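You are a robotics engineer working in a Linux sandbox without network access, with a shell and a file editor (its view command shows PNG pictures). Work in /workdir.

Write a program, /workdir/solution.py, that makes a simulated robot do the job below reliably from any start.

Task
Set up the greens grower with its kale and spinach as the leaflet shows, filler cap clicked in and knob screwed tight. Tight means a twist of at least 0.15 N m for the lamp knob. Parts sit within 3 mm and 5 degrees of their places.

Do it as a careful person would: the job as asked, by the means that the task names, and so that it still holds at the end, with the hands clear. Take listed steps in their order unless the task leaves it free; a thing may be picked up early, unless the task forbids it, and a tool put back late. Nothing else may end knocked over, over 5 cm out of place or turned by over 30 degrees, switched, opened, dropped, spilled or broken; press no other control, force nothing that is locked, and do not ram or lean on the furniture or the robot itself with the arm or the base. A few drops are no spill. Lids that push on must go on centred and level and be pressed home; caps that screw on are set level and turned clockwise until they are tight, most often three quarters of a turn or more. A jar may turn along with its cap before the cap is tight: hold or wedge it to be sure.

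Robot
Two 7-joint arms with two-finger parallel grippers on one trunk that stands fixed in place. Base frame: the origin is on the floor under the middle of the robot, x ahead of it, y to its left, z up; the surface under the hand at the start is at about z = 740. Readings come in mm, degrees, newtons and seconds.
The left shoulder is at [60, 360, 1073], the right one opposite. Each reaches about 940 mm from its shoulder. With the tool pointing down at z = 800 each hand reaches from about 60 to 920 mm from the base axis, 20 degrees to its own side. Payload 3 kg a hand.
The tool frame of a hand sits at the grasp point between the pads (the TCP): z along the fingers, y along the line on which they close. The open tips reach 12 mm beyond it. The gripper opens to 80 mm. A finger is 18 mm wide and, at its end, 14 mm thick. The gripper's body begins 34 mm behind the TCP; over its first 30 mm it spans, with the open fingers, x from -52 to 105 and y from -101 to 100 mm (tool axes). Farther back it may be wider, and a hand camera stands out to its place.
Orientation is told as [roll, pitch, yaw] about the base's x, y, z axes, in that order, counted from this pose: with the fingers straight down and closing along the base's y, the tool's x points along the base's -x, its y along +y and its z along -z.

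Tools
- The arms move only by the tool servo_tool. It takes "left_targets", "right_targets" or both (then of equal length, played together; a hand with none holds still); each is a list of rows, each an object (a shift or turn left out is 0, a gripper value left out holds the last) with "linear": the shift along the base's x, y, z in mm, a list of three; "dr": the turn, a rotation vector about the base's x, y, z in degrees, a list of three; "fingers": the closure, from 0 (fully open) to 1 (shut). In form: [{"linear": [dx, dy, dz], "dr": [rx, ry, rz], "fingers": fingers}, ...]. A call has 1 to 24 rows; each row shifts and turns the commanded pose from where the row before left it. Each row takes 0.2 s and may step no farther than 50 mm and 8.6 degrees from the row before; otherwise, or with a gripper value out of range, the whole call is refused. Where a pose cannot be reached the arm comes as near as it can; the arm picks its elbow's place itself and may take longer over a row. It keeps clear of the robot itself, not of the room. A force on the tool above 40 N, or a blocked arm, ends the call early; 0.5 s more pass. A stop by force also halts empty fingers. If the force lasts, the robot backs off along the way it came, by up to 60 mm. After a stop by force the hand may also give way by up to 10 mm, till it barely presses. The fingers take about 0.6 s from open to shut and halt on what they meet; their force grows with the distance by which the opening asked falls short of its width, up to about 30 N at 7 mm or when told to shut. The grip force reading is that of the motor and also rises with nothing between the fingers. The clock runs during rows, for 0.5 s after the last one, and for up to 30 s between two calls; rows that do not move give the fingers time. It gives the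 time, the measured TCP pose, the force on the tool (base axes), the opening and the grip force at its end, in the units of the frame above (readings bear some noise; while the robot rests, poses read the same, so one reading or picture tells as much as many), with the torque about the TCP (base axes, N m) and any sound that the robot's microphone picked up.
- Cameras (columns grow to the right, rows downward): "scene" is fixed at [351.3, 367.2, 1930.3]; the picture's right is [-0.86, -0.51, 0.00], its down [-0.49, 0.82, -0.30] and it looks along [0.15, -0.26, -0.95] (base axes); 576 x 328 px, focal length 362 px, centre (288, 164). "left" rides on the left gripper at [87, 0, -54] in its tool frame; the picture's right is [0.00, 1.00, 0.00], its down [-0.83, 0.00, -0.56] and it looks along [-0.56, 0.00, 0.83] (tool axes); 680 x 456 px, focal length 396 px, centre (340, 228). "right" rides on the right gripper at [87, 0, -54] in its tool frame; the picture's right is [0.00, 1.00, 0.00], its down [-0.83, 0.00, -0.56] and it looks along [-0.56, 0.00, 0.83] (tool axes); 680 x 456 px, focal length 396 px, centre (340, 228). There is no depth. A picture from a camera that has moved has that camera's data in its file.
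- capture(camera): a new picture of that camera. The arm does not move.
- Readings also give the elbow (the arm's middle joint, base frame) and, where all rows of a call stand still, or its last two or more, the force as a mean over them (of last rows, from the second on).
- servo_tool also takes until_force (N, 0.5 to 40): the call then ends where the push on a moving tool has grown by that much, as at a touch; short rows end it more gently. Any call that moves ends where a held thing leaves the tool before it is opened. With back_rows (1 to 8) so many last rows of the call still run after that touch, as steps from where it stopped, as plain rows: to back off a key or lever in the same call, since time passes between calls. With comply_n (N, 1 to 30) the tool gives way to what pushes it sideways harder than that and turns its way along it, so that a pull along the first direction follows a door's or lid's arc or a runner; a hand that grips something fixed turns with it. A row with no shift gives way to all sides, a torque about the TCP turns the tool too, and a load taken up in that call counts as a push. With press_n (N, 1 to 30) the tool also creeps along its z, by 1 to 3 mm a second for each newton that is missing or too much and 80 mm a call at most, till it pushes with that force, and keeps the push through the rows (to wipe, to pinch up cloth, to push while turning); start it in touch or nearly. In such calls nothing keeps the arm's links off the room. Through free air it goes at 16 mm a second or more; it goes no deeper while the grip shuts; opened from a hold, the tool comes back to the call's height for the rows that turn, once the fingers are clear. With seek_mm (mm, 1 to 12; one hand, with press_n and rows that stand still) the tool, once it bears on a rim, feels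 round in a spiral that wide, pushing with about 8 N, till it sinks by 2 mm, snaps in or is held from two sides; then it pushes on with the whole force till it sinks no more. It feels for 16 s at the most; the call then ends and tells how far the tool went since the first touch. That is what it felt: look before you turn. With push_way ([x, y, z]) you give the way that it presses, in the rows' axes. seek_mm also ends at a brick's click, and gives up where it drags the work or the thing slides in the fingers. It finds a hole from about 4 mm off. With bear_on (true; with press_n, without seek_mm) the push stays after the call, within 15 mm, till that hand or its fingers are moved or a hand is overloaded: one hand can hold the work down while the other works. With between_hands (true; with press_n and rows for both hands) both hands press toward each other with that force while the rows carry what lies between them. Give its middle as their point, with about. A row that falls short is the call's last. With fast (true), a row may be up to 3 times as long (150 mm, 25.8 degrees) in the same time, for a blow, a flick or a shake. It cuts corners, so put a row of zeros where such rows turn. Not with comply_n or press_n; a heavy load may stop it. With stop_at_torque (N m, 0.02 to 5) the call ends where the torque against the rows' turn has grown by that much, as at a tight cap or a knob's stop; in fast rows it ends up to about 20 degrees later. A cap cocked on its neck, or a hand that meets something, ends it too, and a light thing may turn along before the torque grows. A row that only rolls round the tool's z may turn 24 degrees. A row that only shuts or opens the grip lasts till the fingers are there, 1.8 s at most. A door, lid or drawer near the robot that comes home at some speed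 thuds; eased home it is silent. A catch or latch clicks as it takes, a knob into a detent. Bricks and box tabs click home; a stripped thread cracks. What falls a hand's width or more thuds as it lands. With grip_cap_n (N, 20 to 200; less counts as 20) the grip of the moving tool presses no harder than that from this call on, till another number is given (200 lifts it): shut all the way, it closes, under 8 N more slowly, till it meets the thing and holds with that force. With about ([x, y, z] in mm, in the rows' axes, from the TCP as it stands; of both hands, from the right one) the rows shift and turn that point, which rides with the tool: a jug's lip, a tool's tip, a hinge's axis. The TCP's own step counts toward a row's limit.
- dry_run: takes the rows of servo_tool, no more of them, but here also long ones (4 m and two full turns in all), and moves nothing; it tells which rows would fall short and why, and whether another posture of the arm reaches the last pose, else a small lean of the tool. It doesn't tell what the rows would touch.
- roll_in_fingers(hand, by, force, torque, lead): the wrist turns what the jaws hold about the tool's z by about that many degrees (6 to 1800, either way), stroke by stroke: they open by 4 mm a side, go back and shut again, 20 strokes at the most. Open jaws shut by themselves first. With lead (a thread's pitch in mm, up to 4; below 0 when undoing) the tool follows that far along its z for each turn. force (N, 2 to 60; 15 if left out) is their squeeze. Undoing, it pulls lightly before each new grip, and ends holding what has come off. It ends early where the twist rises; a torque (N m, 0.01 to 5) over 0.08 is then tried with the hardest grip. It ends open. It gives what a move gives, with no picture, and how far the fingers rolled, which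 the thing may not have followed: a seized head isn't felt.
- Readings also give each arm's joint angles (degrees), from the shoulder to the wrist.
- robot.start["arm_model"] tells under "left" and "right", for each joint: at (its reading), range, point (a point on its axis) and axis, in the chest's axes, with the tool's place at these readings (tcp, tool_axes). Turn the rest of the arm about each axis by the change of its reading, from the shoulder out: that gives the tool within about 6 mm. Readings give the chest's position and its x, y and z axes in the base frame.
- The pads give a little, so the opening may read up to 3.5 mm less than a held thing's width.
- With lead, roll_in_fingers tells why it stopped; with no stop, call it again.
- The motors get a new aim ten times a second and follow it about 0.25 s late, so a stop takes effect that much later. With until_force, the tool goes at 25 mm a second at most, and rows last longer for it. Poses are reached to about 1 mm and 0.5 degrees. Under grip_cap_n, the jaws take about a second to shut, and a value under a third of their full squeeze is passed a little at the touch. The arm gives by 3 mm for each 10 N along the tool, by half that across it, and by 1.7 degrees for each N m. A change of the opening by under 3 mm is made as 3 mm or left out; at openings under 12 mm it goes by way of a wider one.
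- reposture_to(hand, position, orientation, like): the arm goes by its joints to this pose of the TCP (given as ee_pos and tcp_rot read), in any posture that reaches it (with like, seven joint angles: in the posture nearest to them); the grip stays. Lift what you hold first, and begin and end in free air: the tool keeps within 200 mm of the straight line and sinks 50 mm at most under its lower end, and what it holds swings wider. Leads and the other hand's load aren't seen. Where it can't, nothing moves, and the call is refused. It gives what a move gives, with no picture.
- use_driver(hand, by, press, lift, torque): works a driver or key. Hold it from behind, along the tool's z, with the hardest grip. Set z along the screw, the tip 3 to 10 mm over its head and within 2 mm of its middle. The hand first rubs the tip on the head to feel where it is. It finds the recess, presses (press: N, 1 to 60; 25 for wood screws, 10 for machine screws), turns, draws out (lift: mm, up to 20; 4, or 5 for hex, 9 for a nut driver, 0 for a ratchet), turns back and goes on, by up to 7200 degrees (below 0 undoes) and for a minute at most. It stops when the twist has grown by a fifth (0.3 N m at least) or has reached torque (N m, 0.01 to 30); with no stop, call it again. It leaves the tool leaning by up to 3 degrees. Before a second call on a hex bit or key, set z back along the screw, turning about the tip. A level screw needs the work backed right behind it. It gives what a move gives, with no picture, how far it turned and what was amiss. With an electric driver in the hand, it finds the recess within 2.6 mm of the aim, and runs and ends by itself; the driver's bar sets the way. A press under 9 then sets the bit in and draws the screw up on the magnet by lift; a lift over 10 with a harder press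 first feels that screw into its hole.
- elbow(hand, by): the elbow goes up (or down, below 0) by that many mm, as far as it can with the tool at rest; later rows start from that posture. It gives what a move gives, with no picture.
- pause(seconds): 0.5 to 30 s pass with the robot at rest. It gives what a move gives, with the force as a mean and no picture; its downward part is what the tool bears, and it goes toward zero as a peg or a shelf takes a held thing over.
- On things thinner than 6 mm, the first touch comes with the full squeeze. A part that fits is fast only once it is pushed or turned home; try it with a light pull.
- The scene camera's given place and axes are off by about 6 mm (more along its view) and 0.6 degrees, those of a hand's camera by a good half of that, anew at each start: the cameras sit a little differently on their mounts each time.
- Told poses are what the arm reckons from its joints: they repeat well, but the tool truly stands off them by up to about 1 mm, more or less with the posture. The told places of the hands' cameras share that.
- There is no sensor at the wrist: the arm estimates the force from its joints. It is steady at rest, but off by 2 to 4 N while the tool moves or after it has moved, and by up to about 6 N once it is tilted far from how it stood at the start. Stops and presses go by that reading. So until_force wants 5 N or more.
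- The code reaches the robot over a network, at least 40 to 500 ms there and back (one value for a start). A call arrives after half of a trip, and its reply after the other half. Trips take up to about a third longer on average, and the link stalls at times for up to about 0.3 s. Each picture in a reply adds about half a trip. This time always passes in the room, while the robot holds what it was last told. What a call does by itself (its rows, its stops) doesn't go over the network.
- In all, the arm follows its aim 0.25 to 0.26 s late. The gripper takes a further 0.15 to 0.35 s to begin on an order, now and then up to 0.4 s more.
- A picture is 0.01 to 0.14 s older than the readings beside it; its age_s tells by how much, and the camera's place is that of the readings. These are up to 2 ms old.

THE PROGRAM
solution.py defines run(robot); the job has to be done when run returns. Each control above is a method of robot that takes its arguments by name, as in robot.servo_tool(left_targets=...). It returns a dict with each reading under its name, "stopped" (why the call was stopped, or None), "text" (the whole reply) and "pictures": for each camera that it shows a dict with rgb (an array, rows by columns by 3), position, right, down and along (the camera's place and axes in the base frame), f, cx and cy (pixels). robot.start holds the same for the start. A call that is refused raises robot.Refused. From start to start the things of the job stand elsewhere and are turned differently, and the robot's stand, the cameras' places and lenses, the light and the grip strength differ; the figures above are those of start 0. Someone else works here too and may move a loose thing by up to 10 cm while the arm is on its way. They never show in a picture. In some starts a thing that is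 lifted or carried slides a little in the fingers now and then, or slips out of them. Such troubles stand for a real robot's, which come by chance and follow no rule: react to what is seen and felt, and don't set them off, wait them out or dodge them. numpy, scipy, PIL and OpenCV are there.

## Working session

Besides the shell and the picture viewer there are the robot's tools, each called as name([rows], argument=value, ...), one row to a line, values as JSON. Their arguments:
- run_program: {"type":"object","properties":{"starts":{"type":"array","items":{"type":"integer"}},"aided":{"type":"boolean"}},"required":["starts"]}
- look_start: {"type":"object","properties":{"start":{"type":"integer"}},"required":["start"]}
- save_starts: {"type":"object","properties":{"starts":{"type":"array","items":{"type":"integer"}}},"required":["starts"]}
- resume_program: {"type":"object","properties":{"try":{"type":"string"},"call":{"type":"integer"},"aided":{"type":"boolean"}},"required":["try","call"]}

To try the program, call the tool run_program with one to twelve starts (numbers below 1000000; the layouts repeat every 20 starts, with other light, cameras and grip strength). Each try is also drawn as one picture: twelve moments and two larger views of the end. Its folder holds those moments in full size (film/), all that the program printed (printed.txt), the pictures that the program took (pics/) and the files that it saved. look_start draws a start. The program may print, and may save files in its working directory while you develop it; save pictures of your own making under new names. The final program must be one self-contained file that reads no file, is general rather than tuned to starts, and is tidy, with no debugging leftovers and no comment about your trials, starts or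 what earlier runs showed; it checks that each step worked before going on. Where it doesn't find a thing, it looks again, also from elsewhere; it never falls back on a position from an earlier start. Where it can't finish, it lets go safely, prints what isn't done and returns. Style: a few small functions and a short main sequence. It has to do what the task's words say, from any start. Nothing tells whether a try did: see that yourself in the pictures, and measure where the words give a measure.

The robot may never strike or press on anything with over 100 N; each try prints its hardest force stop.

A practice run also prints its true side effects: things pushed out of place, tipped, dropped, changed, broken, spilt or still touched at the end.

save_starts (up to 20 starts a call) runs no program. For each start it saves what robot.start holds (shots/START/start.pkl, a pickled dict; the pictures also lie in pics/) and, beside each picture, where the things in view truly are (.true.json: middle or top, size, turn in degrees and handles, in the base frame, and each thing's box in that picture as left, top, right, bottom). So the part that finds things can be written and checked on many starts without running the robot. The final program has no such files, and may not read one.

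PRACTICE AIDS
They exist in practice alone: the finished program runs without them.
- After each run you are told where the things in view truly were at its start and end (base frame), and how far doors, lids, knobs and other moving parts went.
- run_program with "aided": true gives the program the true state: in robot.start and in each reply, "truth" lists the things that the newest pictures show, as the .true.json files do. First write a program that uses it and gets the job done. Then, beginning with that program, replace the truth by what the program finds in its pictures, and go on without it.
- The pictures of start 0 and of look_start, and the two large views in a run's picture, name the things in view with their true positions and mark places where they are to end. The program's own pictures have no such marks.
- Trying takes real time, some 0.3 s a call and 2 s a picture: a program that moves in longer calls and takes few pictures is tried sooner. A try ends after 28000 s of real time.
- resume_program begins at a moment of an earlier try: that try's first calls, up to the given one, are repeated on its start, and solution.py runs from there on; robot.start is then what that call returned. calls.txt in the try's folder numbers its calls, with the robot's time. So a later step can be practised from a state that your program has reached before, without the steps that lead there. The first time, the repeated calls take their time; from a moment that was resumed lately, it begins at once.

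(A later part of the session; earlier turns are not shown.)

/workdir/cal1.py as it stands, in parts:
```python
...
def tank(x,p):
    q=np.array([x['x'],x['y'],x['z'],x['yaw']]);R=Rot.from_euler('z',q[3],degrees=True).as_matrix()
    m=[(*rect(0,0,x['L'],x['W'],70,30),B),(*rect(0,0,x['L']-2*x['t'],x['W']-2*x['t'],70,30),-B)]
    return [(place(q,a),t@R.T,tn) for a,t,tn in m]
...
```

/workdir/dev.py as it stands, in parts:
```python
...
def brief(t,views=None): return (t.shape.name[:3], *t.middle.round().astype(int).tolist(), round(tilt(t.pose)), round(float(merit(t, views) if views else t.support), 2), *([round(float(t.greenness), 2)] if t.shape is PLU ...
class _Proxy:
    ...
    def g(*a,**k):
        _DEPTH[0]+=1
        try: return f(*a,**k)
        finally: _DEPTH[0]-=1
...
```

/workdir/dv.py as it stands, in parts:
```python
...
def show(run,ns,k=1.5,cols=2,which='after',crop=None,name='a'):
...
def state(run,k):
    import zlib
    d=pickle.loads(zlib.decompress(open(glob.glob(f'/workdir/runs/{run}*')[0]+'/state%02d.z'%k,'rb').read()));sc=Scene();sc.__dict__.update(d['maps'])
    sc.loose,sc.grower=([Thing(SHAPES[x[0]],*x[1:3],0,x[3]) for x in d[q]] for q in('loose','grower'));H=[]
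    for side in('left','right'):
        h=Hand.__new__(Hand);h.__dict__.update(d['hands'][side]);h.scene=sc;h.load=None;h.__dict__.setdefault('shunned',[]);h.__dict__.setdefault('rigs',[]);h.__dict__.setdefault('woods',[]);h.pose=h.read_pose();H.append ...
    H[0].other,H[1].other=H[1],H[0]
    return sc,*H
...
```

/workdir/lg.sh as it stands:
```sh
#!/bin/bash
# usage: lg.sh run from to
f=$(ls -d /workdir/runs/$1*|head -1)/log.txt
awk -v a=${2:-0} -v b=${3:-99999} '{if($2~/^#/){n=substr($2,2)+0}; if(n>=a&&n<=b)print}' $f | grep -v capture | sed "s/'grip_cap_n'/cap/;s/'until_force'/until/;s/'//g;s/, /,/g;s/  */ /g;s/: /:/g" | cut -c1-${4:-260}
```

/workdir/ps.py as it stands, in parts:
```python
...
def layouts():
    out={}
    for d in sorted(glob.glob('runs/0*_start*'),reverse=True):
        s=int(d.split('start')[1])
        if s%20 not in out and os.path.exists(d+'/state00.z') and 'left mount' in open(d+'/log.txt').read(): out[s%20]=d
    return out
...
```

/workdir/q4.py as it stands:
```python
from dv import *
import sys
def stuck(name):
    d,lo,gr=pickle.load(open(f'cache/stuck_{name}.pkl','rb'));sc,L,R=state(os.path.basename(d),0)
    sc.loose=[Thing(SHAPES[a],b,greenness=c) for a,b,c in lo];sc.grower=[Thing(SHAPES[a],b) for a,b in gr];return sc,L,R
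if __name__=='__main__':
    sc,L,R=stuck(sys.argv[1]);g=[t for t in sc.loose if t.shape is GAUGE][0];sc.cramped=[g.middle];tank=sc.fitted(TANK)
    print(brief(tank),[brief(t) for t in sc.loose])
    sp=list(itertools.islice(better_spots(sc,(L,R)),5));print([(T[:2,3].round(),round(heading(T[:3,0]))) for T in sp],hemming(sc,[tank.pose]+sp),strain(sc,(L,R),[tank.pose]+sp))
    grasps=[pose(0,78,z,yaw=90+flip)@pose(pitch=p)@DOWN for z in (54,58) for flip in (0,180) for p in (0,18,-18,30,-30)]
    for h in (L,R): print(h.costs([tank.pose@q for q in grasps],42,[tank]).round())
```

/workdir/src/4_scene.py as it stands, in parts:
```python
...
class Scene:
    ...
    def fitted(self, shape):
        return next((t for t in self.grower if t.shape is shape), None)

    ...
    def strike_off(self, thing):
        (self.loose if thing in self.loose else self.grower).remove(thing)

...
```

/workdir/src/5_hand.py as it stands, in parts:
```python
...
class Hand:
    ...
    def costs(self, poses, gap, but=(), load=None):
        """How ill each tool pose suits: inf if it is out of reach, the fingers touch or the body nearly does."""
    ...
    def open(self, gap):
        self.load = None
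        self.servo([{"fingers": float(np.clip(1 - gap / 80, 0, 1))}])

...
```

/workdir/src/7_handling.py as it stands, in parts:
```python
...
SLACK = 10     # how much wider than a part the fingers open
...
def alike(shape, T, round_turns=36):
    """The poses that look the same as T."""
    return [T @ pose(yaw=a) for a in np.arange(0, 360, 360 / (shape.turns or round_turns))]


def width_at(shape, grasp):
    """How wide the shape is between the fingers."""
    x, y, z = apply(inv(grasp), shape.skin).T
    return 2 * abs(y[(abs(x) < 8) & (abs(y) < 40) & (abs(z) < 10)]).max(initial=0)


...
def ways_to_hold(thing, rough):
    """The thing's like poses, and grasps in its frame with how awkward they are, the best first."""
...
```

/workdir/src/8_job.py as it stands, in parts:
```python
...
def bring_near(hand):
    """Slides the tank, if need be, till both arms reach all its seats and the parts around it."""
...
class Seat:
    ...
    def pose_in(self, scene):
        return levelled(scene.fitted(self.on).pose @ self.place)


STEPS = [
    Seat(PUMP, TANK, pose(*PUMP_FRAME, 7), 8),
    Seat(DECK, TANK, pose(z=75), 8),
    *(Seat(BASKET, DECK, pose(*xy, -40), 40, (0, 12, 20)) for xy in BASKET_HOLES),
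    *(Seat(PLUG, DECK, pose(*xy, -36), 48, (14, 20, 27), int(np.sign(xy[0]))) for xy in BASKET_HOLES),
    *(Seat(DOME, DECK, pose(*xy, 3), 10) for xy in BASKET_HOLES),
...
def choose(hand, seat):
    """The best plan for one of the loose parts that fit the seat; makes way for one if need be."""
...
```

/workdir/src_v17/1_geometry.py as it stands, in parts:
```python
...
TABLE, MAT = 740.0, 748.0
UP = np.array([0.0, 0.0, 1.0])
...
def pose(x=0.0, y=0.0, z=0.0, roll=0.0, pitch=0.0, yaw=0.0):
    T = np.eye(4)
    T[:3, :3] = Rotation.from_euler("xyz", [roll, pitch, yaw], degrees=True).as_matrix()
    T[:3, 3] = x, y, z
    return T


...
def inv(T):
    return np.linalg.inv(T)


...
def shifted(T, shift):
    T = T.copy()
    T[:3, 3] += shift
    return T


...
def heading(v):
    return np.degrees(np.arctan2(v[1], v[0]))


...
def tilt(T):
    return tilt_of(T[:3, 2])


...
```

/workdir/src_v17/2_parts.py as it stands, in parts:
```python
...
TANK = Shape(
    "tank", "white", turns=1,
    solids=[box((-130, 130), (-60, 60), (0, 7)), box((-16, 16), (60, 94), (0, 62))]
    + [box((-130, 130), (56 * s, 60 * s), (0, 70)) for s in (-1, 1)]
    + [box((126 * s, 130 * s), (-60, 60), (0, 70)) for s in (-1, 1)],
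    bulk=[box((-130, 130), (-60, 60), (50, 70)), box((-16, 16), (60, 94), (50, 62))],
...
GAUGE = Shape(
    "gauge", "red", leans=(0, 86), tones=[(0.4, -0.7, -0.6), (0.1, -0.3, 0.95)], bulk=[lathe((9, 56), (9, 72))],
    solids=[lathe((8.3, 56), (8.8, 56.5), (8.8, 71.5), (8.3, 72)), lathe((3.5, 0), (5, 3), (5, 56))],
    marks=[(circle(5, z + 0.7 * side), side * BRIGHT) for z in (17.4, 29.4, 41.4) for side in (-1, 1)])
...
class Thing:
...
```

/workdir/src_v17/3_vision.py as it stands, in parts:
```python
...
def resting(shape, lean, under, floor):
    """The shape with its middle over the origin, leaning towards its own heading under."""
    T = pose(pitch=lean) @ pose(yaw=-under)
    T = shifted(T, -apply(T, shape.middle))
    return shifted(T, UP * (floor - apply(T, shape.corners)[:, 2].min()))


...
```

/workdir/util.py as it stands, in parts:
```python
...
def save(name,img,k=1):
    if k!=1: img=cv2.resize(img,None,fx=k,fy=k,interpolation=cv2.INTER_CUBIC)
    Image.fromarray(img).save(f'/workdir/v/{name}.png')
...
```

```bash
cd /workdir; cat > fin.py <<'E'
import sys,glob
from PIL import Image,ImageDraw
fs=sorted(f for p in sys.argv[1:] for f in glob.glob(f'runs/{p}*/film.png'))
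W=Image.new('RGB',(640*3,400*((len(fs)+2)//3)))
for i,f in enumerate(fs):
    im=Image.open(f).convert('RGB');t=im.crop((0,600,640,1000));ImageDraw.Draw(t).text((4,2),f.split('/')[1],fill=(255,255,255));W.paste(t,(640*(i%3),400*(i//3)))
W.save('v/a.png')
E
cat > fin2.py <<'E'
import sys,glob,os
from PIL import Image,ImageDraw
ds=sorted(f for p in sys.argv[1:] for f in glob.glob(f'runs/{p}*'))
W=Image.new('RGB',(600*3,402*((len(ds)+2)//3)))
for i,d in enumerate(ds):
    f=sorted(glob.glob(d+'/pics/*.png'),key=lambda f:int(os.path.basename(f).split('_')[0]))[-1]
    t=Image.open(f).convert('RGB').resize((600,402));ImageDraw.Draw(t).text((4,2),d,fill=(255,255,0));W.paste(t,(600*(i%3),402*(i//3)))
W.save('v/b.png')
E
python3 fin2.py 038_start13 040_
```

```text
(no output)
```

View /workdir/v/b.png

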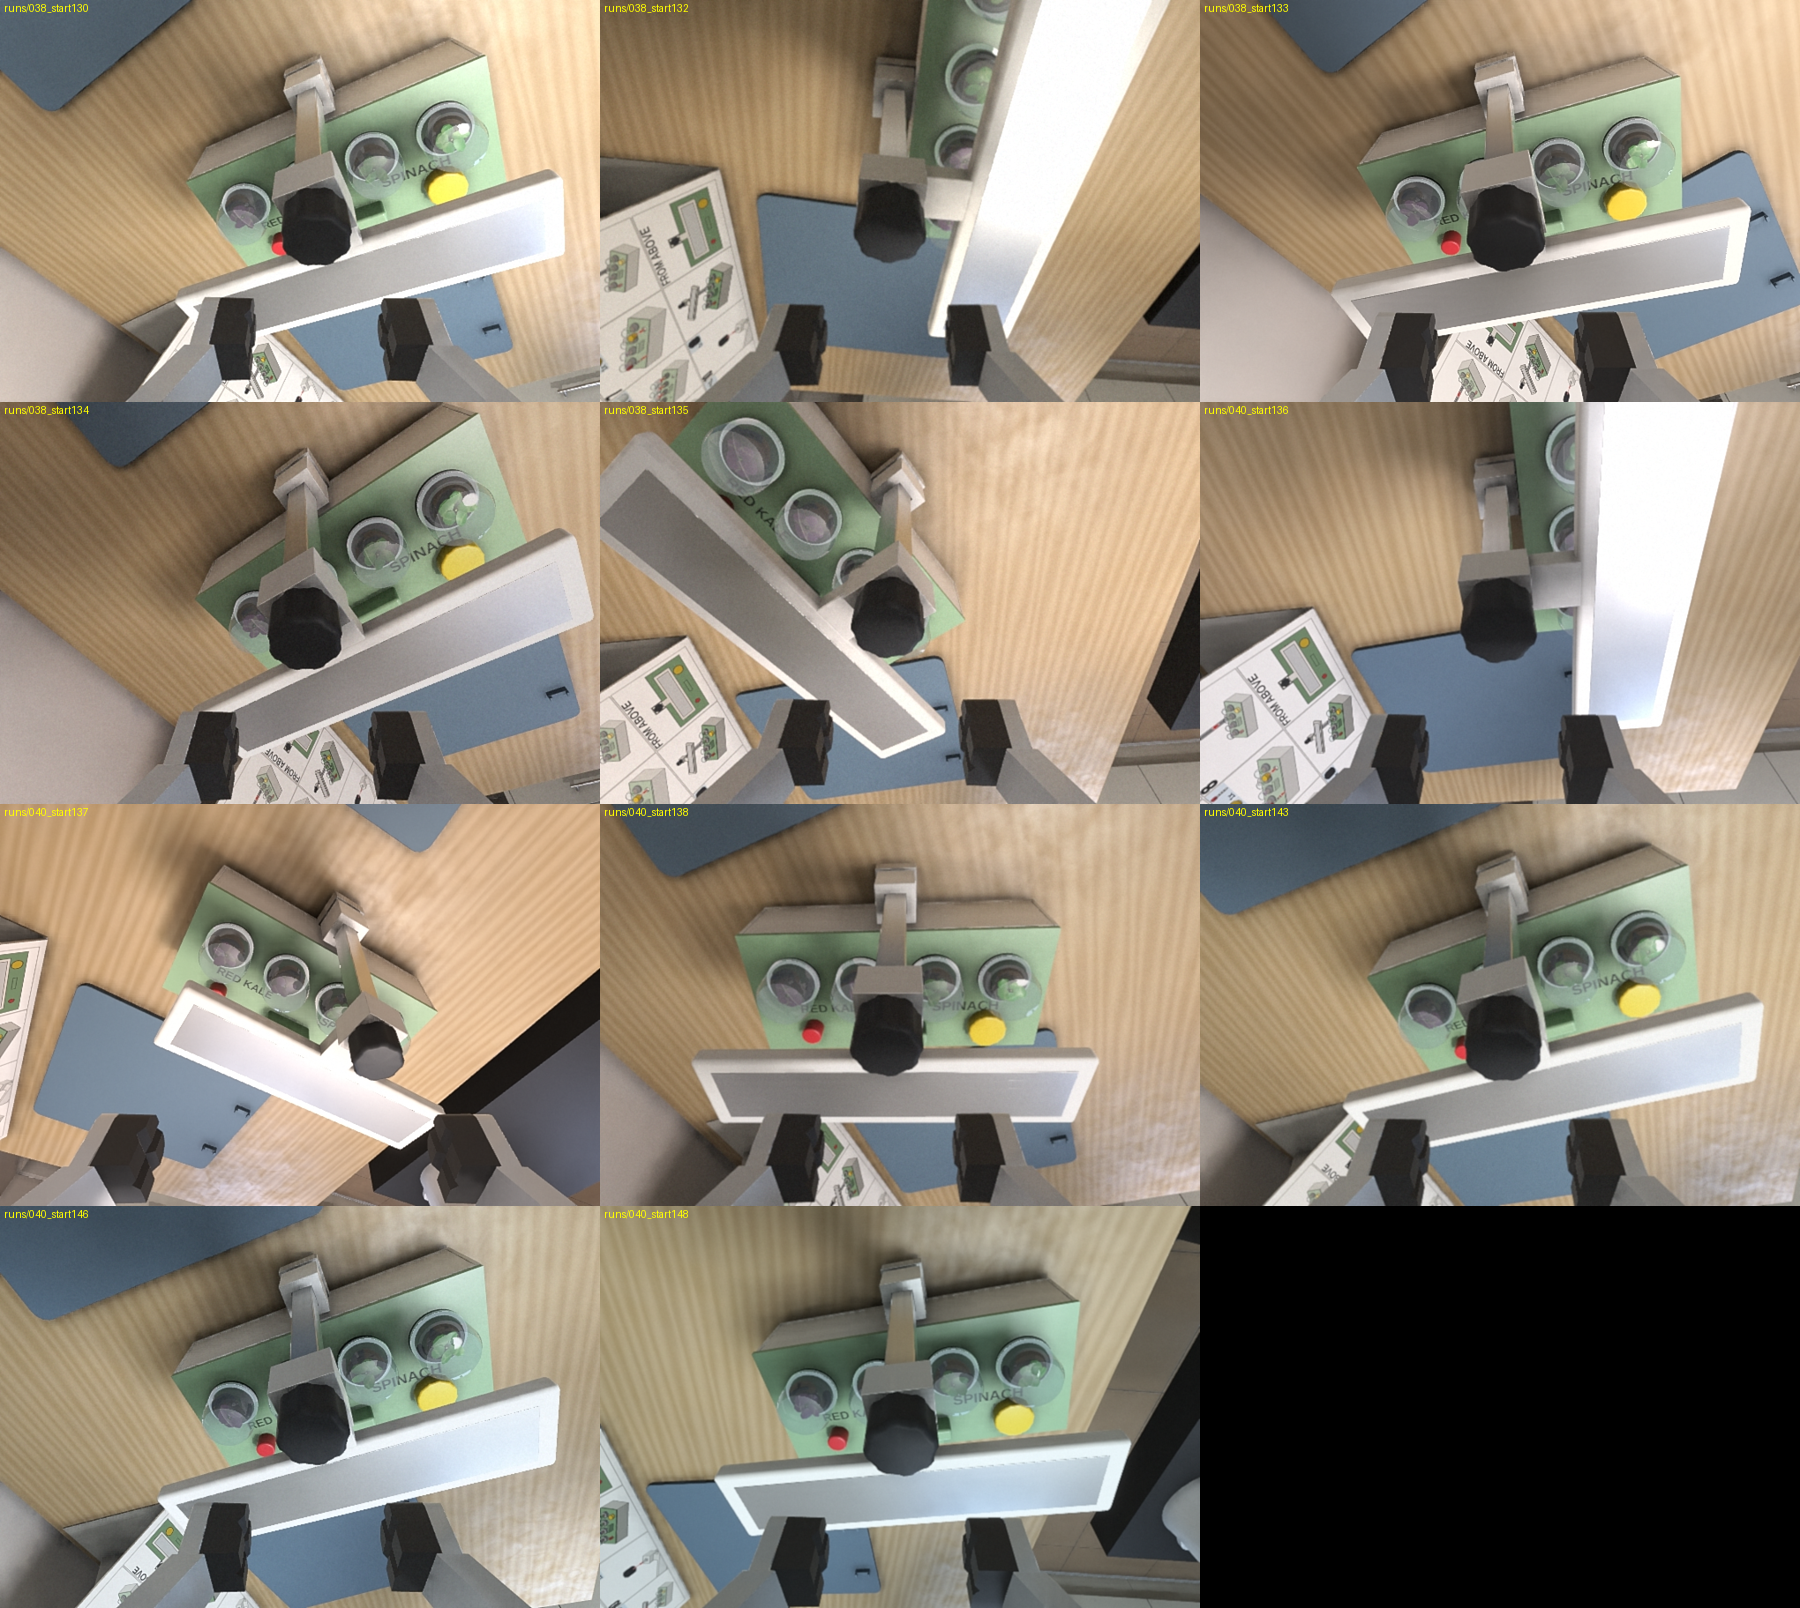

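```bash
cd /workdir; grep -n -B14 -A14 "MISHAP" runs/040_start143/log.txt | grep -v capture | cut -c1-220; grep -n -B6 -A3 "MISHAP" runs/040_start148/log.txt | cut -c1-200
```

```text
121-249   fit deck [92] d [ 0.11 -0.22  0.75] [-0.1 -0.1  0.4] sup 0.89
122-249 seated deck [ 0.1 -0.2  0.7] 0.2 0.89 0.83
123-249 STEP 2 basket after call 92
124-249 plan basket 1
125-252    #93 servo l {'n': 2, 'd': [0.0, 0.0, 47.5]} [581.0, 121.8, 926.9] [0.9, -0.1, 1.4] F [-0.4, 1.7, 0.0] g 22.0 0.1  
126-254    #94 repos l {} [379.9, 540.5, 1060.2] [-0.1, -0.3, 0.2] F [-1.0, -0.3, 1.5] g 22.0 0.0  
127-257    #95 repos r {} [591.9, -80.5, 927.2] [-0.1, 0.2, 27.4] F [-1.1, -1.5, -0.1] g 53.6 0.0  
128-259    #96 servo r {'n': 1, 'd': [0, 0, 0], 'f': 0.43} [591.8, -80.4, 927.1] [0.0, 0.2, 27.4] F [-1.0, -1.5, -0.7] g 45.5 0.0  
129-260    #97 servo r {'n': 2, 'd': [0.0, 0.0, -62.1]} [591.8, -80.9, 864.9] [0.0, 0.2, 27.3] F [-0.1, 0.4, -0.1] g 45.5 0.0  
131-260   fit basket [98] d [ 0.46 -0.03 -0.07] [ 0.  -0.   0.1] sup 0.83
132-262    #99 servo r {'n': 1, 'd': [0.4, -0.0, -30.1]} [591.7, -81.0, 834.7] [0.0, 0.1, 27.9] F [0.0, -0.4, 0.0] g 45.5 0.1  
133-264    #100 servo r {'until_force': 8, 'n': 6, 'd': [0.0, 0.0, -30.0]} [592.4, -80.4, 812.6] [-0.1, 0.0, 27.8] F [0.4, -1.3, 0.2] g 45.6 0.3 STOP row 6 (right hand): force 
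134:264 MISHAP the fingers touched something above the basket
135-264 RECOVER 100 after call 100
136-266    #101 servo r {'n': 3, 'd': [0.0, 0.0, 114.5]} [592.1, -81.2, 926.6] [0.0, 0.0, 27.9] F [1.7, -0.5, -1.0] g 45.5 0.1  
137-268    #102 repos r {} [525.7, 31.2, 1015.3] [0.0, -0.1, 44.9] F [1.3, -1.1, -1.3] g 45.5 0.1  
138-269    #103 servo r {'n': 1, 'd': [0, 0, 0], 'f': 0.0} [525.7, 31.3, 1015.6] [0.1, -0.1, 44.8] F [1.4, -0.8, -0.6] g 79.6 0.1  
140-273    #105 repos r {} [512.1, 129.2, 1015.3] [-0.1, -0.1, -30.0] F [1.5, 0.6, -1.1] g 79.6 0.1  
142-273   fit deck [104, 106] d [-0.67  1.12 -0.06] [ 0.  -0.   0.1] sup 0.87
143-277    #107 repos r {} [531.4, -116.2, 1010.7] [0.1, 8.0, 30.0] F [0.0, -0.8, -1.2] g 79.6 0.0  
145-281    #109 repos r {} [542.1, -30.8, 1010.4] [-0.2, 8.0, -45.2] F [0.5, -1.4, -1.4] g 79.6 0.1  
147-286    #111 repos r {} [611.2, -148.7, 1010.5] [0.3, 7.9, 105.1] F [-1.2, 0.0, -0.6] g 79.6 0.2  
22-46 slide [229.  75.  -0.] [ 0. -0. 20.] [40. 58. 58.]
23-70    #18 repos l {} [672.3, 171.9, 919.7] [0.1, -0.1, -6.1] F [0.0, 0.4, 0.5] g 80.0 0.1  
24-72    #19 servo l {'n': 1, 'd': [0, 0, 0], 'f': 0.82} [672.3, 172.1, 919.7] [0.1, -0.1, -6.2] F [0.0, 0.7, 0.4] g 14.0 0.1  
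25-73    #20 servo l {'n': 2, 'd': [0.0, 0.0, -62.0]} [672.6, 171.9, 858.1] [0.1, -0.1, -6.2] F [-0.3, 0.8, 0.3] g 14.0 0.1  
26-73    #21 capture left
27-73   fit tank [21] d [ 2.48 -1.09  0.  ] [-0.   0.  -1.1] sup 0.07
28:73 MISHAP the tank is not where it was
29-74    #22 servo l {'n': 2, 'd': [0.0, 0.0, 62.0]} [672.3, 172.0, 919.9] [0.1, -0.1, -6.2] F [-0.1, -0.8, -0.9] g 14.0 0.1  
30-76    #23 repos l {} [640.9, 228.6, 969.5] [-0.1, -0.1, -15.1] F [0.7, -0.9, 0.3] g 14.0 0.1  
31-77    #24 servo l {'n': 1, 'd': [0, 0, 0], 'f': 0.0} [640.9, 228.6, 969.5] [-0.1, 0.0, -15.1] F [0.9, -0.7, 0.0] g 80.0 0.0  
```

```bash
cd /workdir; ./lg.sh 040_start143 111 128 180 | head -30; python3 -c "
from dv import *
show('040_start143',[98,108,110,112],k=1.2,cols=2)
"
```

```text
286 #111 repos r {} [611.2,-148.7,1010.5] [0.3,7.9,105.1] F [-1.2,0.0,-0.6] g 79.6 0.2 
286 struck (bas,592,-81,774,0,0.83)
286 stock [(bas,620,-96,774,0,0.75)]
310 #113 repos r {} [584.9,-129.9,968.9] [0.0,8.0,44.9] F [0.5,1.1,-1.4] g 79.6 0.0 
313 #115 repos r {} [576.9,-71.4,969.1] [0.0,8.2,-30.0] F [0.9,-1.4,0.5] g 79.6 0.0 
318 #117 repos r {} [644.6,-137.8,969.1] [0.0,7.9,119.9] F [-0.4,0.0,-0.1] g 79.6 0.1 
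318 inspect (bas,620,-96,774,0,0.79) [(bas,620,-96,774,0,0.87)]
318 plan basket 1
327 #119 repos r {} [592.4,-152.3,927.2] [-0.2,0.0,18.9] F [0.7,-0.5,0.0] g 79.6 0.0 
328 #120 servo r {n:1,d:[0,0,0],f:0.43} [591.6,-153.2,927.3] [-0.2,0.0,19.1] F [1.3,0.1,-0.9] g 45.5 0.0 
330 #121 servo r {n:2,d:[0.0,0.0,-62.1]} [592.1,-152.5,865.1] [-0.2,0.0,19.1] F [0.2,0.4,-0.4] g 45.5 0.0 
330 fit basket [122] d [ 0.13 0.09 -0.14] [ 0. -0. 0.1] sup 0.78
332 #123 servo r {n:1,d:[0.1,0.1,-30.1]} [591.9,-152.8,835.2] [-0.2,-0.1,19.1] F [0.4,-1.2,0.2] g 45.5 0.2 
334 #124 servo r {until:8,n:6,d:[0.0,0.0,-30.0]} [591.5,-152.8,805.4] [-0.2,0.0,19.1] F [1.4,-1.2,-0.1] g 45.5 0.1 
336 #125 servo r {cap:200,n:2,d:[0,0,0],f:1.0} [591.6,-152.7,805.3] [-0.2,0.0,19.1] F [1.5,-1.1,0.0] g 34.2 25.2 
337 #126 servo r {n:3,d:[0.0,0.0,30.0]} [591.7,-152.3,835.4] [-0.2,0.0,19.1] F [-0.3,-0.8,-1.9] g 34.2 25.8 
339 #127 servo r {n:3,d:[0.0,0.0,119.7]} [591.5,-152.9,954.4] [-0.2,0.0,19.1] F [0.2,-1.2,-1.3] g 34.2 26.5 
341 #128 repos r {} [671.6,74.2,955.1] [-0.2,0.0,41.1] F [0.1,-1.9,-1.1] g 34.2 25.9 
```

View /workdir/v/a.png

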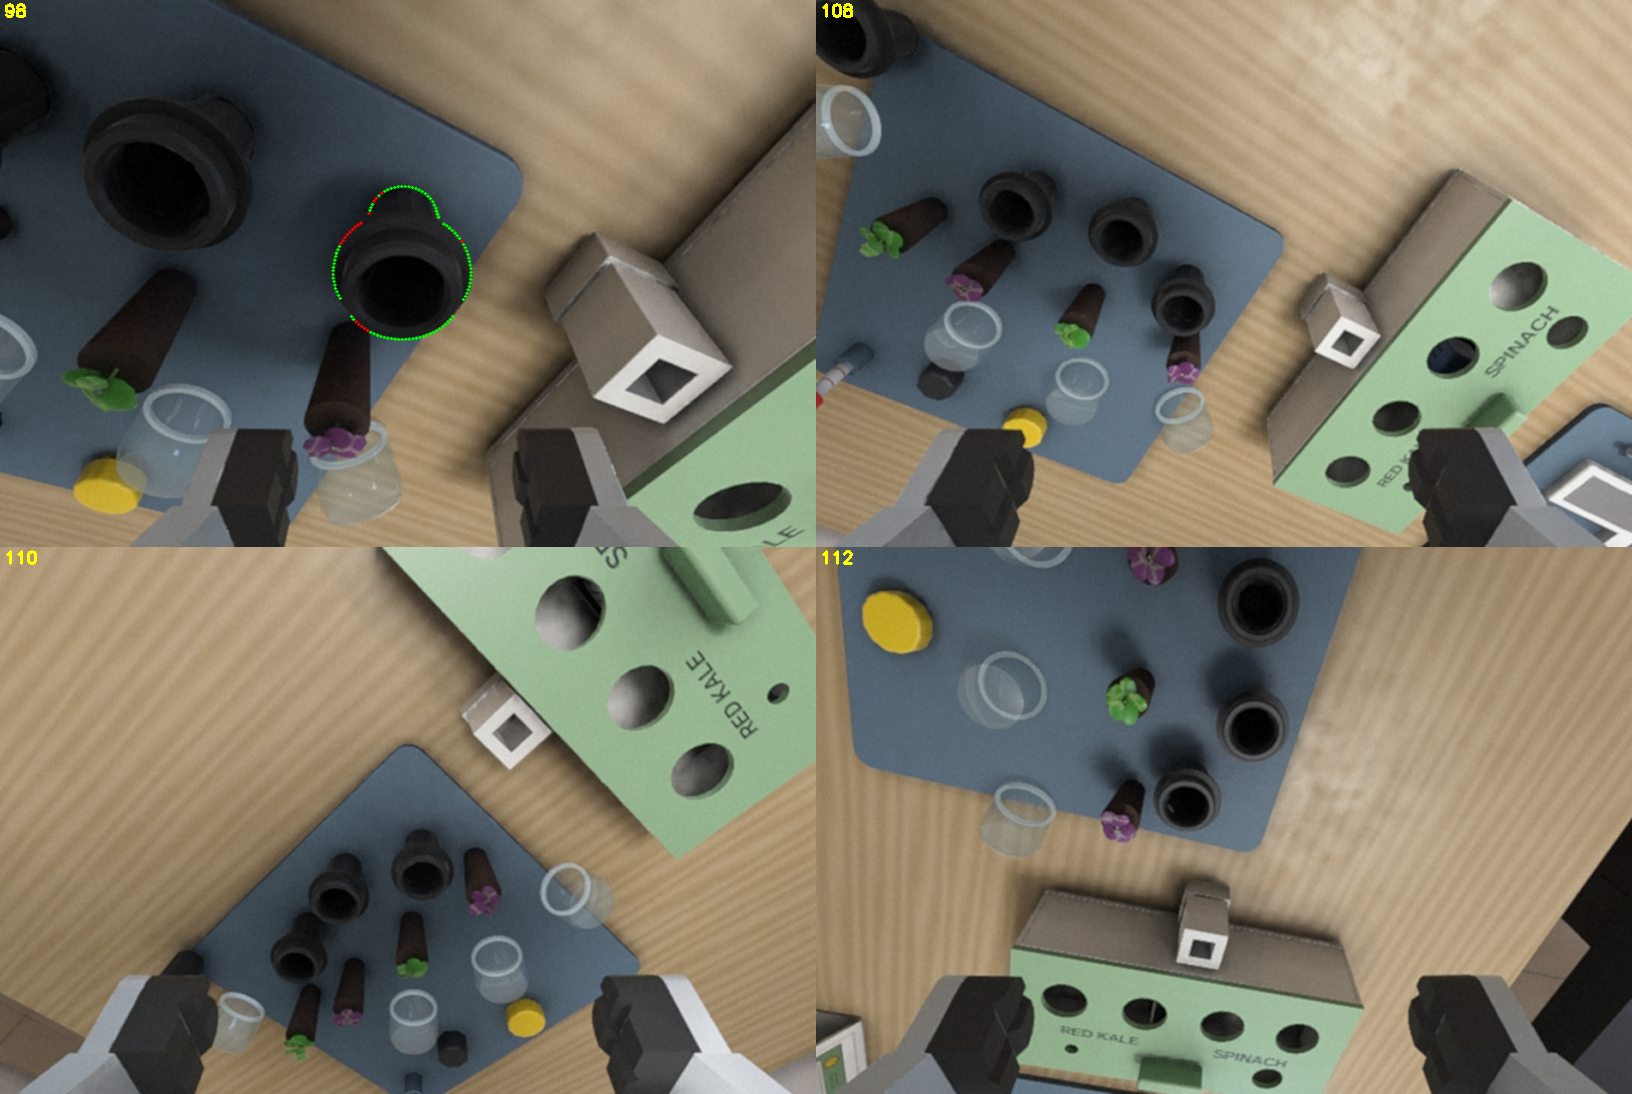

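```bash
cd /workdir; sleep 570; grep -c ' ok ' ps1.txt; grep -v ' ok ' ps1.txt | cut -c1-500; echo; grep NOWAY ps1.txt | grep ' ok ' | cut -c1-40
```

```text
6

2/1 ok 330s SLIDE pu9 de14 ba0 ba2 ba3 <
```

```bash
cd /workdir; ps aux --sort=-%cpu | head -6 | cut -c1-200; cat ps1.txt | cut -c1-100; free -m; which py-spy
```

```text
USER       PID %CPU %MEM    VSZ   RSS TTY      STAT START   TIME COMMAND
root     24769  0.4  0.0      0     0 ?        I    14:32   0:46 [kdamond.0]
root         1  0.2  0.3  67256 14300 ?        S<Ll Dec30   5:07 /process_api --firecracker-init --addr 0.0.0.0:2024 --max-ws-buffer-size 32768 --block-local-connections --log-vsock-port 5002 --contro
0/1 ok 179s pu7 de17 ba1 ba2 ba2 <('bas', 395, -266, 766, 180)> ar81 ba88 <('plu', 603, -39, 752, 86
1/1 ok 28s pu7 de14 ba5 ba13 <('bas', 416, -101, 758, 78)> ba17 ba103 pl15 pl15 pl14 pl122 <('dom', 
2/1 ok 330s SLIDE pu9 de14 ba0 ba2 ba3 <('bas', 390, -230, 758, 78)> ba58 pl15 pl19 <('plu', 406, 20
3/1 ok 38s SLIDE pu153 de11 ba1 ba1 ba0 ba1 pl15 pl16 pl14 pl14 do1 do1 do13 do59 ga5 <('fil', 813, 
4/1 ok 163s pu6 de12 ba1 <('bas', 545, -449, 766, 180)> ba1 ba1 ar71 ba129 <('plu', 394, 8, 752, 86)
5/1 ok 55s SLIDE pu58 de12 ba1 ba1 ba1 ba17 pl15 pl15 <('plu', 637, -238, 760, 86)> pl15 pl131 do3 d
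               total        used        free      shared  buff/cache   available
Mem:            3984         558        3326          13         344        3426
Swap:              0           0           0which: no py-spy in (/usr/local/sbin:/usr/local/bin:/usr/sbin:/usr/bin:/sbin:/bin)
```

```bash
cd /workdir; pkill -f ps.py; cat > q5.py <<'E'
from q4 import *
import ps,dv,cProfile,pstats,signal
sc,L,R=stuck('6_1');g=[t for t in sc.loose if t.shape is GAUGE][0];sc.cramped=[g.middle]
t0=time.time();bring_near(L);print(time.time()-t0,ps.LOG,brief(sc.fitted(TANK)),flush=True)
_p=dv.plan
def plan2(hand,thing,goals,*a,**k):
    t=time.time();r=_p(hand,thing,goals,*a,**k);print(hand.side,brief(thing)[:5],len(goals),a,k,round(min(r.cost,9999)),'%.1fs'%(time.time()-t),flush=True);return r
dv.plan=plan2
def stop(*a): raise KeyboardInterrupt
signal.signal(signal.SIGALRM,stop);signal.alarm(120);pr=cProfile.Profile();pr.enable()
try: print(choose(R,STEPS[14]).cost)
except BaseException as e: print(repr(e))
pr.disable();pstats.Stats(pr).sort_stats('cumtime').print_stats(14);print(ps.LOG)
E
python3 q5.py 2>&1 | cut -c1-170 | (head -50; echo ...; tail -32)
```

```text
4.881185293197632 ['SLIDE'] ('tan', 423, 111, 775, 0, 0.0)
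right ('gau', 464, 289, 747, 86) 18 ((0, 12), False) {} 9999 1.1s
right ('gau', 464, 289, 747, 86) 7 ((0, 3),) {'rough': False} 9999 1.2s
right ('gau', 464, 289, 747, 86) 7 ((0, 3),) {'rough': False} 9999 1.1s
right ('gau', 464, 289, 747, 86) 7 ((0, 3),) {'rough': False} 9999 1.1s
right ('gau', 464, 289, 747, 86) 7 ((0, 3),) {'rough': False} 9999 1.2s
right ('gau', 464, 289, 747, 86) 7 ((0, 3),) {'rough': False} 9999 1.1s
right ('gau', 464, 289, 747, 86) 7 ((0, 3),) {'rough': False} 9999 1.2s
right ('gau', 464, 289, 747, 86) 7 ((0, 3),) {'rough': True} 149 3.5s
right ('gau', 382, 286, 747, 86) 18 ((0, 12), False) {} 9999 1.0s
right ('gau', 464, 289, 747, 86) 4 ((0, 3),) {'rough': True} 154 3.3s
right ('gau', 382, 286, 747, 86) 18 ((0, 12), False) {} 9999 1.0s
right ('gau', 464, 289, 747, 86) 3 ((0, 3),) {'rough': True} 160 3.4s
right ('gau', 382, 286, 747, 86) 18 ((0, 12), False) {} 9999 1.3s
right ('gau', 464, 289, 747, 86) 1 ((0, 3),) {'rough': True} 172 3.8s
right ('gau', 382, 286, 747, 86) 18 ((0, 12), False) {} 9999 1.6s
right ('gau', 464, 289, 747, 86) 7 ((0, 3),) {'rough': True} 137 3.2s
right ('gau', 346, -82, 747, 86) 18 ((0, 12), False) {} 9999 3.2s
right ('gau', 464, 289, 747, 86) 5 ((0, 3),) {'rough': True} 144 3.2s
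right ('gau', 346, -82, 747, 86) 18 ((0, 12), False) {} 9999 2.9s
right ('gau', 464, 289, 747, 86) 3 ((0, 3),) {'rough': True} 146 3.5s
right ('gau', 346, -82, 747, 86) 18 ((0, 12), False) {} 9999 2.5s
right ('gau', 464, 289, 747, 86) 1 ((0, 3),) {'rough': True} 150 3.4s
right ('gau', 346, -82, 747, 86) 18 ((0, 12), False) {} 9999 2.5s
right ('gau', 464, 289, 747, 86) 7 ((0, 3),) {'rough': True} 151 3.6s
right ('gau', 634, 138, 747, 86) 18 ((0, 12), False) {} 9999 1.0s
right ('gau', 464, 289, 747, 86) 5 ((0, 3),) {'rough': True} 162 3.3s
right ('gau', 634, 138, 747, 86) 18 ((0, 12), False) {} 9999 1.1s
right ('gau', 464, 289, 747, 86) 2 ((0, 3),) {'rough': True} 191 3.6s
right ('gau', 634, 138, 747, 86) 18 ((0, 12), False) {} 9999 1.0s
right ('gau', 464, 289, 747, 86) 7 ((0, 3),) {'rough': True} 9999 3.6s
right ('gau', 464, 289, 747, 86) 7 ((0, 3),) {'rough': True} 105 1.6s
right ('gau', 320, 352, 747, 86) 18 ((0, 12), False) {} 9999 2.9s
right ('gau', 464, 289, 747, 86) 5 ((0, 3),) {'rough': True} 112 2.0s
right ('gau', 320, 352, 747, 86) 18 ((0, 12), False) {} 9999 2.1s
right ('gau', 464, 289, 747, 86) 3 ((0, 3),) {'rough': True} 113 2.1s
right ('gau', 320, 352, 747, 86) 18 ((0, 12), False) {} 9999 2.2s
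right ('gau', 464, 289, 747, 86) 1 ((0, 3),) {'rough': True} 118 2.1s
right ('gau', 320, 352, 747, 86) 18 ((0, 12), False) {} 9999 2.0s
right ('gau', 464, 289, 747, 86) 7 ((0, 3),) {'rough': True} 130 2.9s
right ('gau', 322, 6, 747, 86) 18 ((0, 12), False) {} 9999 1.2s
right ('gau', 464, 289, 747, 86) 4 ((0, 3),) {'rough': True} 135 2.9s
right ('gau', 322, 6, 747, 86) 18 ((0, 12), False) {} 9999 2.1s
right ('gau', 464, 289, 747, 86) 2 ((0, 3),) {'rough': True} 158 3.4s
right ('gau', 322, 6, 747, 86) 18 ((0, 12), False) {} 9999 2.0s
left ('gau', 464, 289, 747, 86) 7 ((0, 3),) {'rough': False} 203 0.7s
right ('gau', 680, 184, 747, 86) 18 ((0, 12), False) {} 9999 2.5s
left ('gau', 464, 289, 747, 86) 5 ((0, 3),) {'rough': False} 9999 1.3s
left ('gau', 464, 289, 747, 86) 7 ((0, 3),) {'rough': False} 193 0.6s
right ('gau', 346, -82, 747, 86) 18 ((0, 12), False) {} 9999 3.0s
...
ime
   List reduced from 250 to 14 due to restriction <14>

   ncalls  tottime  percall  cumtime  percall filename:lineno(function)
       25    0.007    0.000  188.346    7.534 /workdir/src/7_handling.py:226(ways_aside)
       58    0.006    0.000  125.083    2.157 /workdir/q5.py:6(plan2)
        1    0.000    0.000  120.001  120.001 /workdir/src/7_handling.py:259(make_way)
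       58    0.200    0.003  119.788    2.065 /workdir/src/7_handling.py:93(plan)
        1    0.000    0.000  118.887  118.887 /workdir/src/7_handling.py:238(set_aside)
     6406    2.434    0.000  111.774    0.017 /workdir/src/5_hand.py:115(costs)
     6409    1.366    0.000   46.706    0.007 /workdir/src/4_scene.py:101(obstacles)
     6409    2.577    0.000   45.330    0.007 /workdir/src/4_scene.py:19(heights)
       23    0.000    0.000   44.996    1.956 /workdir/src/8_job.py:116(purpose)
       22    0.000    0.000   43.882    1.995 /workdir/src/7_handling.py:218(serves)
   281953   22.976    0.000   30.963    0.000 /workdir/src/1_geometry.py:109(top)
     1202    4.101    0.003   27.770    0.023 /workdir/src/5_hand.py:90(postures)
    25620   16.938    0.001   16.938    0.001 {dilate}
    48080    4.728    0.000   14.697    0.000 /workdir/src/5_hand.py:64(forward)


['SLIDE']
```

```bash
cd /workdir; cat > q6.py <<'E'
import ps,dv,re,sys
from dv import *
def placed(k,d,upto):
    sc,L,R=state(os.path.basename(d),0);tank=sc.fitted(TANK)
    m=re.search(r'left mount \[.*?\] \[(.*?)\] (\S+)',open(d+'/log.txt').read());tank.pose=pose(*map(float,m[1].split()),yaw=float(m[2]))
    bring_near(L)
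    for seat in STEPS[:upto]:
        sc.strike_off([t for t in sc.loose if t.shape is seat.shape][0]);sc.grower.append(Thing(seat.shape,seat.pose_in(sc),seat=seat))
    return sc,L,R
def job(a):
    k,d=a;n=int(sys.argv[1]);sc,L,R=placed(k,d,n);seat=STEPS[n];sh=seat.shape
    t=Thing(sh,pose(400,-300,yaw=180)@resting(sh,max(sh.leans),0,TABLE));out={}
    starts,grasps=ways_to_hold(t,False);goals=alike(sh,seat.pose_in(sc),18)
    for g,awk in grasps:
        lean=round(180-tilt(g))
        if lean>70: continue
        gap=width_at(sh,g)+SLACK
        for short in seat.shorts+((20,28) if sh is GAUGE else ()):
            for h in (R,L):
                c=h.costs([shifted(T,UP*short)@g for T in goals],gap,[t],Thing(sh,inv(g))).min()
                if c<out.get((h.side[0],short),(9999,))[0]: out[h.side[0],short]=(int(c),lean)
    return k,brief(sc.fitted(TANK))[1:3],round(heading(sc.fitted(TANK).pose[:3,0])),dict(sorted(out.items()))
if __name__=='__main__':
    with ps.mp.Pool(2) as p:
        for r in p.imap(job,sorted(ps.layouts().items())): print(*r,flush=True)
E
python3 q6.py 14; grep -h "gau', [0-9-]*, [0-9-]*, [0-9]*, [89][0-9]" runs/*/log.txt -l | head
```

```text
0 (564, 82) 164 {('l', 12): (12, 32), ('l', 20): (12, 32), ('l', 28): (12, 32), ('r', 20): (15, 32), ('r', 28): (15, 32)}
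1 (571, 9) 177 {('l', 12): (15, 32), ('l', 20): (15, 32), ('l', 28): (10, 32), ('r', 12): (12, 32), ('r', 20): (12, 32), ('r', 28): (12, 32)}
2 (520, 135) -159 {('l', 12): (13, 32), ('l', 20): (13, 32), ('l', 28): (7, 32), ('r', 12): (17, 32), ('r', 20): (17, 32), ('r', 28): (17, 32)}
3 (583, 68) -179 {('l', 12): (11, 32), ('l', 20): (11, 32), ('l', 28): (10, 32), ('r', 12): (18, 32), ('r', 20): (16, 32), ('r', 28): (15, 32)}
4 (585, 52) -8 {('l', 12): (5, 41), ('l', 20): (1, 32), ('l', 28): (1, 41), ('r', 12): (19, 32), ('r', 20): (15, 32), ('r', 28): (9, 32)}
5 (603, 79) -7 {('l', 12): (5, 32), ('l', 20): (2, 32), ('l', 28): (1, 41), ('r', 12): (19, 32), ('r', 20): (15, 32), ('r', 28): (9, 32)}
6 (494, 162) -179 {('l', 12): (13, 32), ('l', 20): (13, 32), ('l', 28): (10, 32), ('r', 20): (16, 32), ('r', 28): (16, 32)}
7 (608, 42) 166 {('l', 12): (10, 32), ('l', 20): (10, 32), ('l', 28): (10, 32), ('r', 20): (16, 32), ('r', 28): (16, 32)}
8 (486, 159) -166 {('l', 12): (12, 32), ('l', 20): (11, 32), ('l', 28): (8, 32), ('r', 12): (15, 32), ('r', 20): (15, 32), ('r', 28): (15, 32)}
9 (592, 73) 6 {('l', 12): (3, 41), ('l', 20): (0, 32), ('l', 28): (0, 41), ('r', 12): (16, 32), ('r', 20): (13, 32), ('r', 28): (9, 32)}
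10 (572, 76) 172 {('l', 12): (13, 32), ('l', 20): (13, 32), ('l', 28): (12, 32), ('r', 20): (17, 32), ('r', 28): (17, 32)}
11 (558, 131) 146 {('l', 12): (8, 32), ('l', 20): (8, 32), ('l', 28): (8, 32), ('r', 20): (22, 32), ('r', 28): (7, 32)}
12 (514, 159) -90 {('l', 12): (57, 32), ('l', 20): (34, 32), ('l', 28): (4, 32), ('r', 12): (17, 32), ('r', 20): (10, 32), ('r', 28): (9, 32)}
13 (638, 0) 164 {('l', 12): (23, 32), ('l', 20): (22, 32), ('l', 28): (22, 32), ('r', 20): (17, 32), ('r', 28): (17, 32)}
14 (606, 5) -177 {('l', 12): (16, 32), ('l', 20): (16, 32), ('l', 28): (10, 32), ('r', 12): (16, 32), ('r', 20): (16, 32), ('r', 28): (16, 32)}
15 (573, 118) 121 {('l', 12): (5, 32), ('l', 20): (5, 32), ('l', 28): (5, 32), ('r', 12): (69, 32), ('r', 20): (21, 32), ('r', 28): (6, 32)}
16 (474, 201) -90 {('l', 12): (122, 32), ('l', 20): (34, 32), ('l', 28): (3, 32), ('r', 12): (13, 32), ('r', 20): (13, 32), ('r', 28): (13, 32)}
17 (588, 60) 172 {('l', 12): (13, 32), ('l', 20): (13, 32), ('l', 28): (12, 32), ('r', 20): (17, 32), ('r', 28): (17, 32)}
18 (573, 88) 162 {('l', 12): (8, 32), ('l', 20): (8, 32), ('l', 28): (8, 32), ('r', 20): (15, 32), ('r', 28): (15, 32)}
19 (598, 25) 12 {('l', 12): (1, 41), ('l', 20): (1, 41), ('l', 28): (1, 41), ('r', 12): (14, 32), ('r', 20): (11, 32), ('r', 28): (11, 41)}
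```

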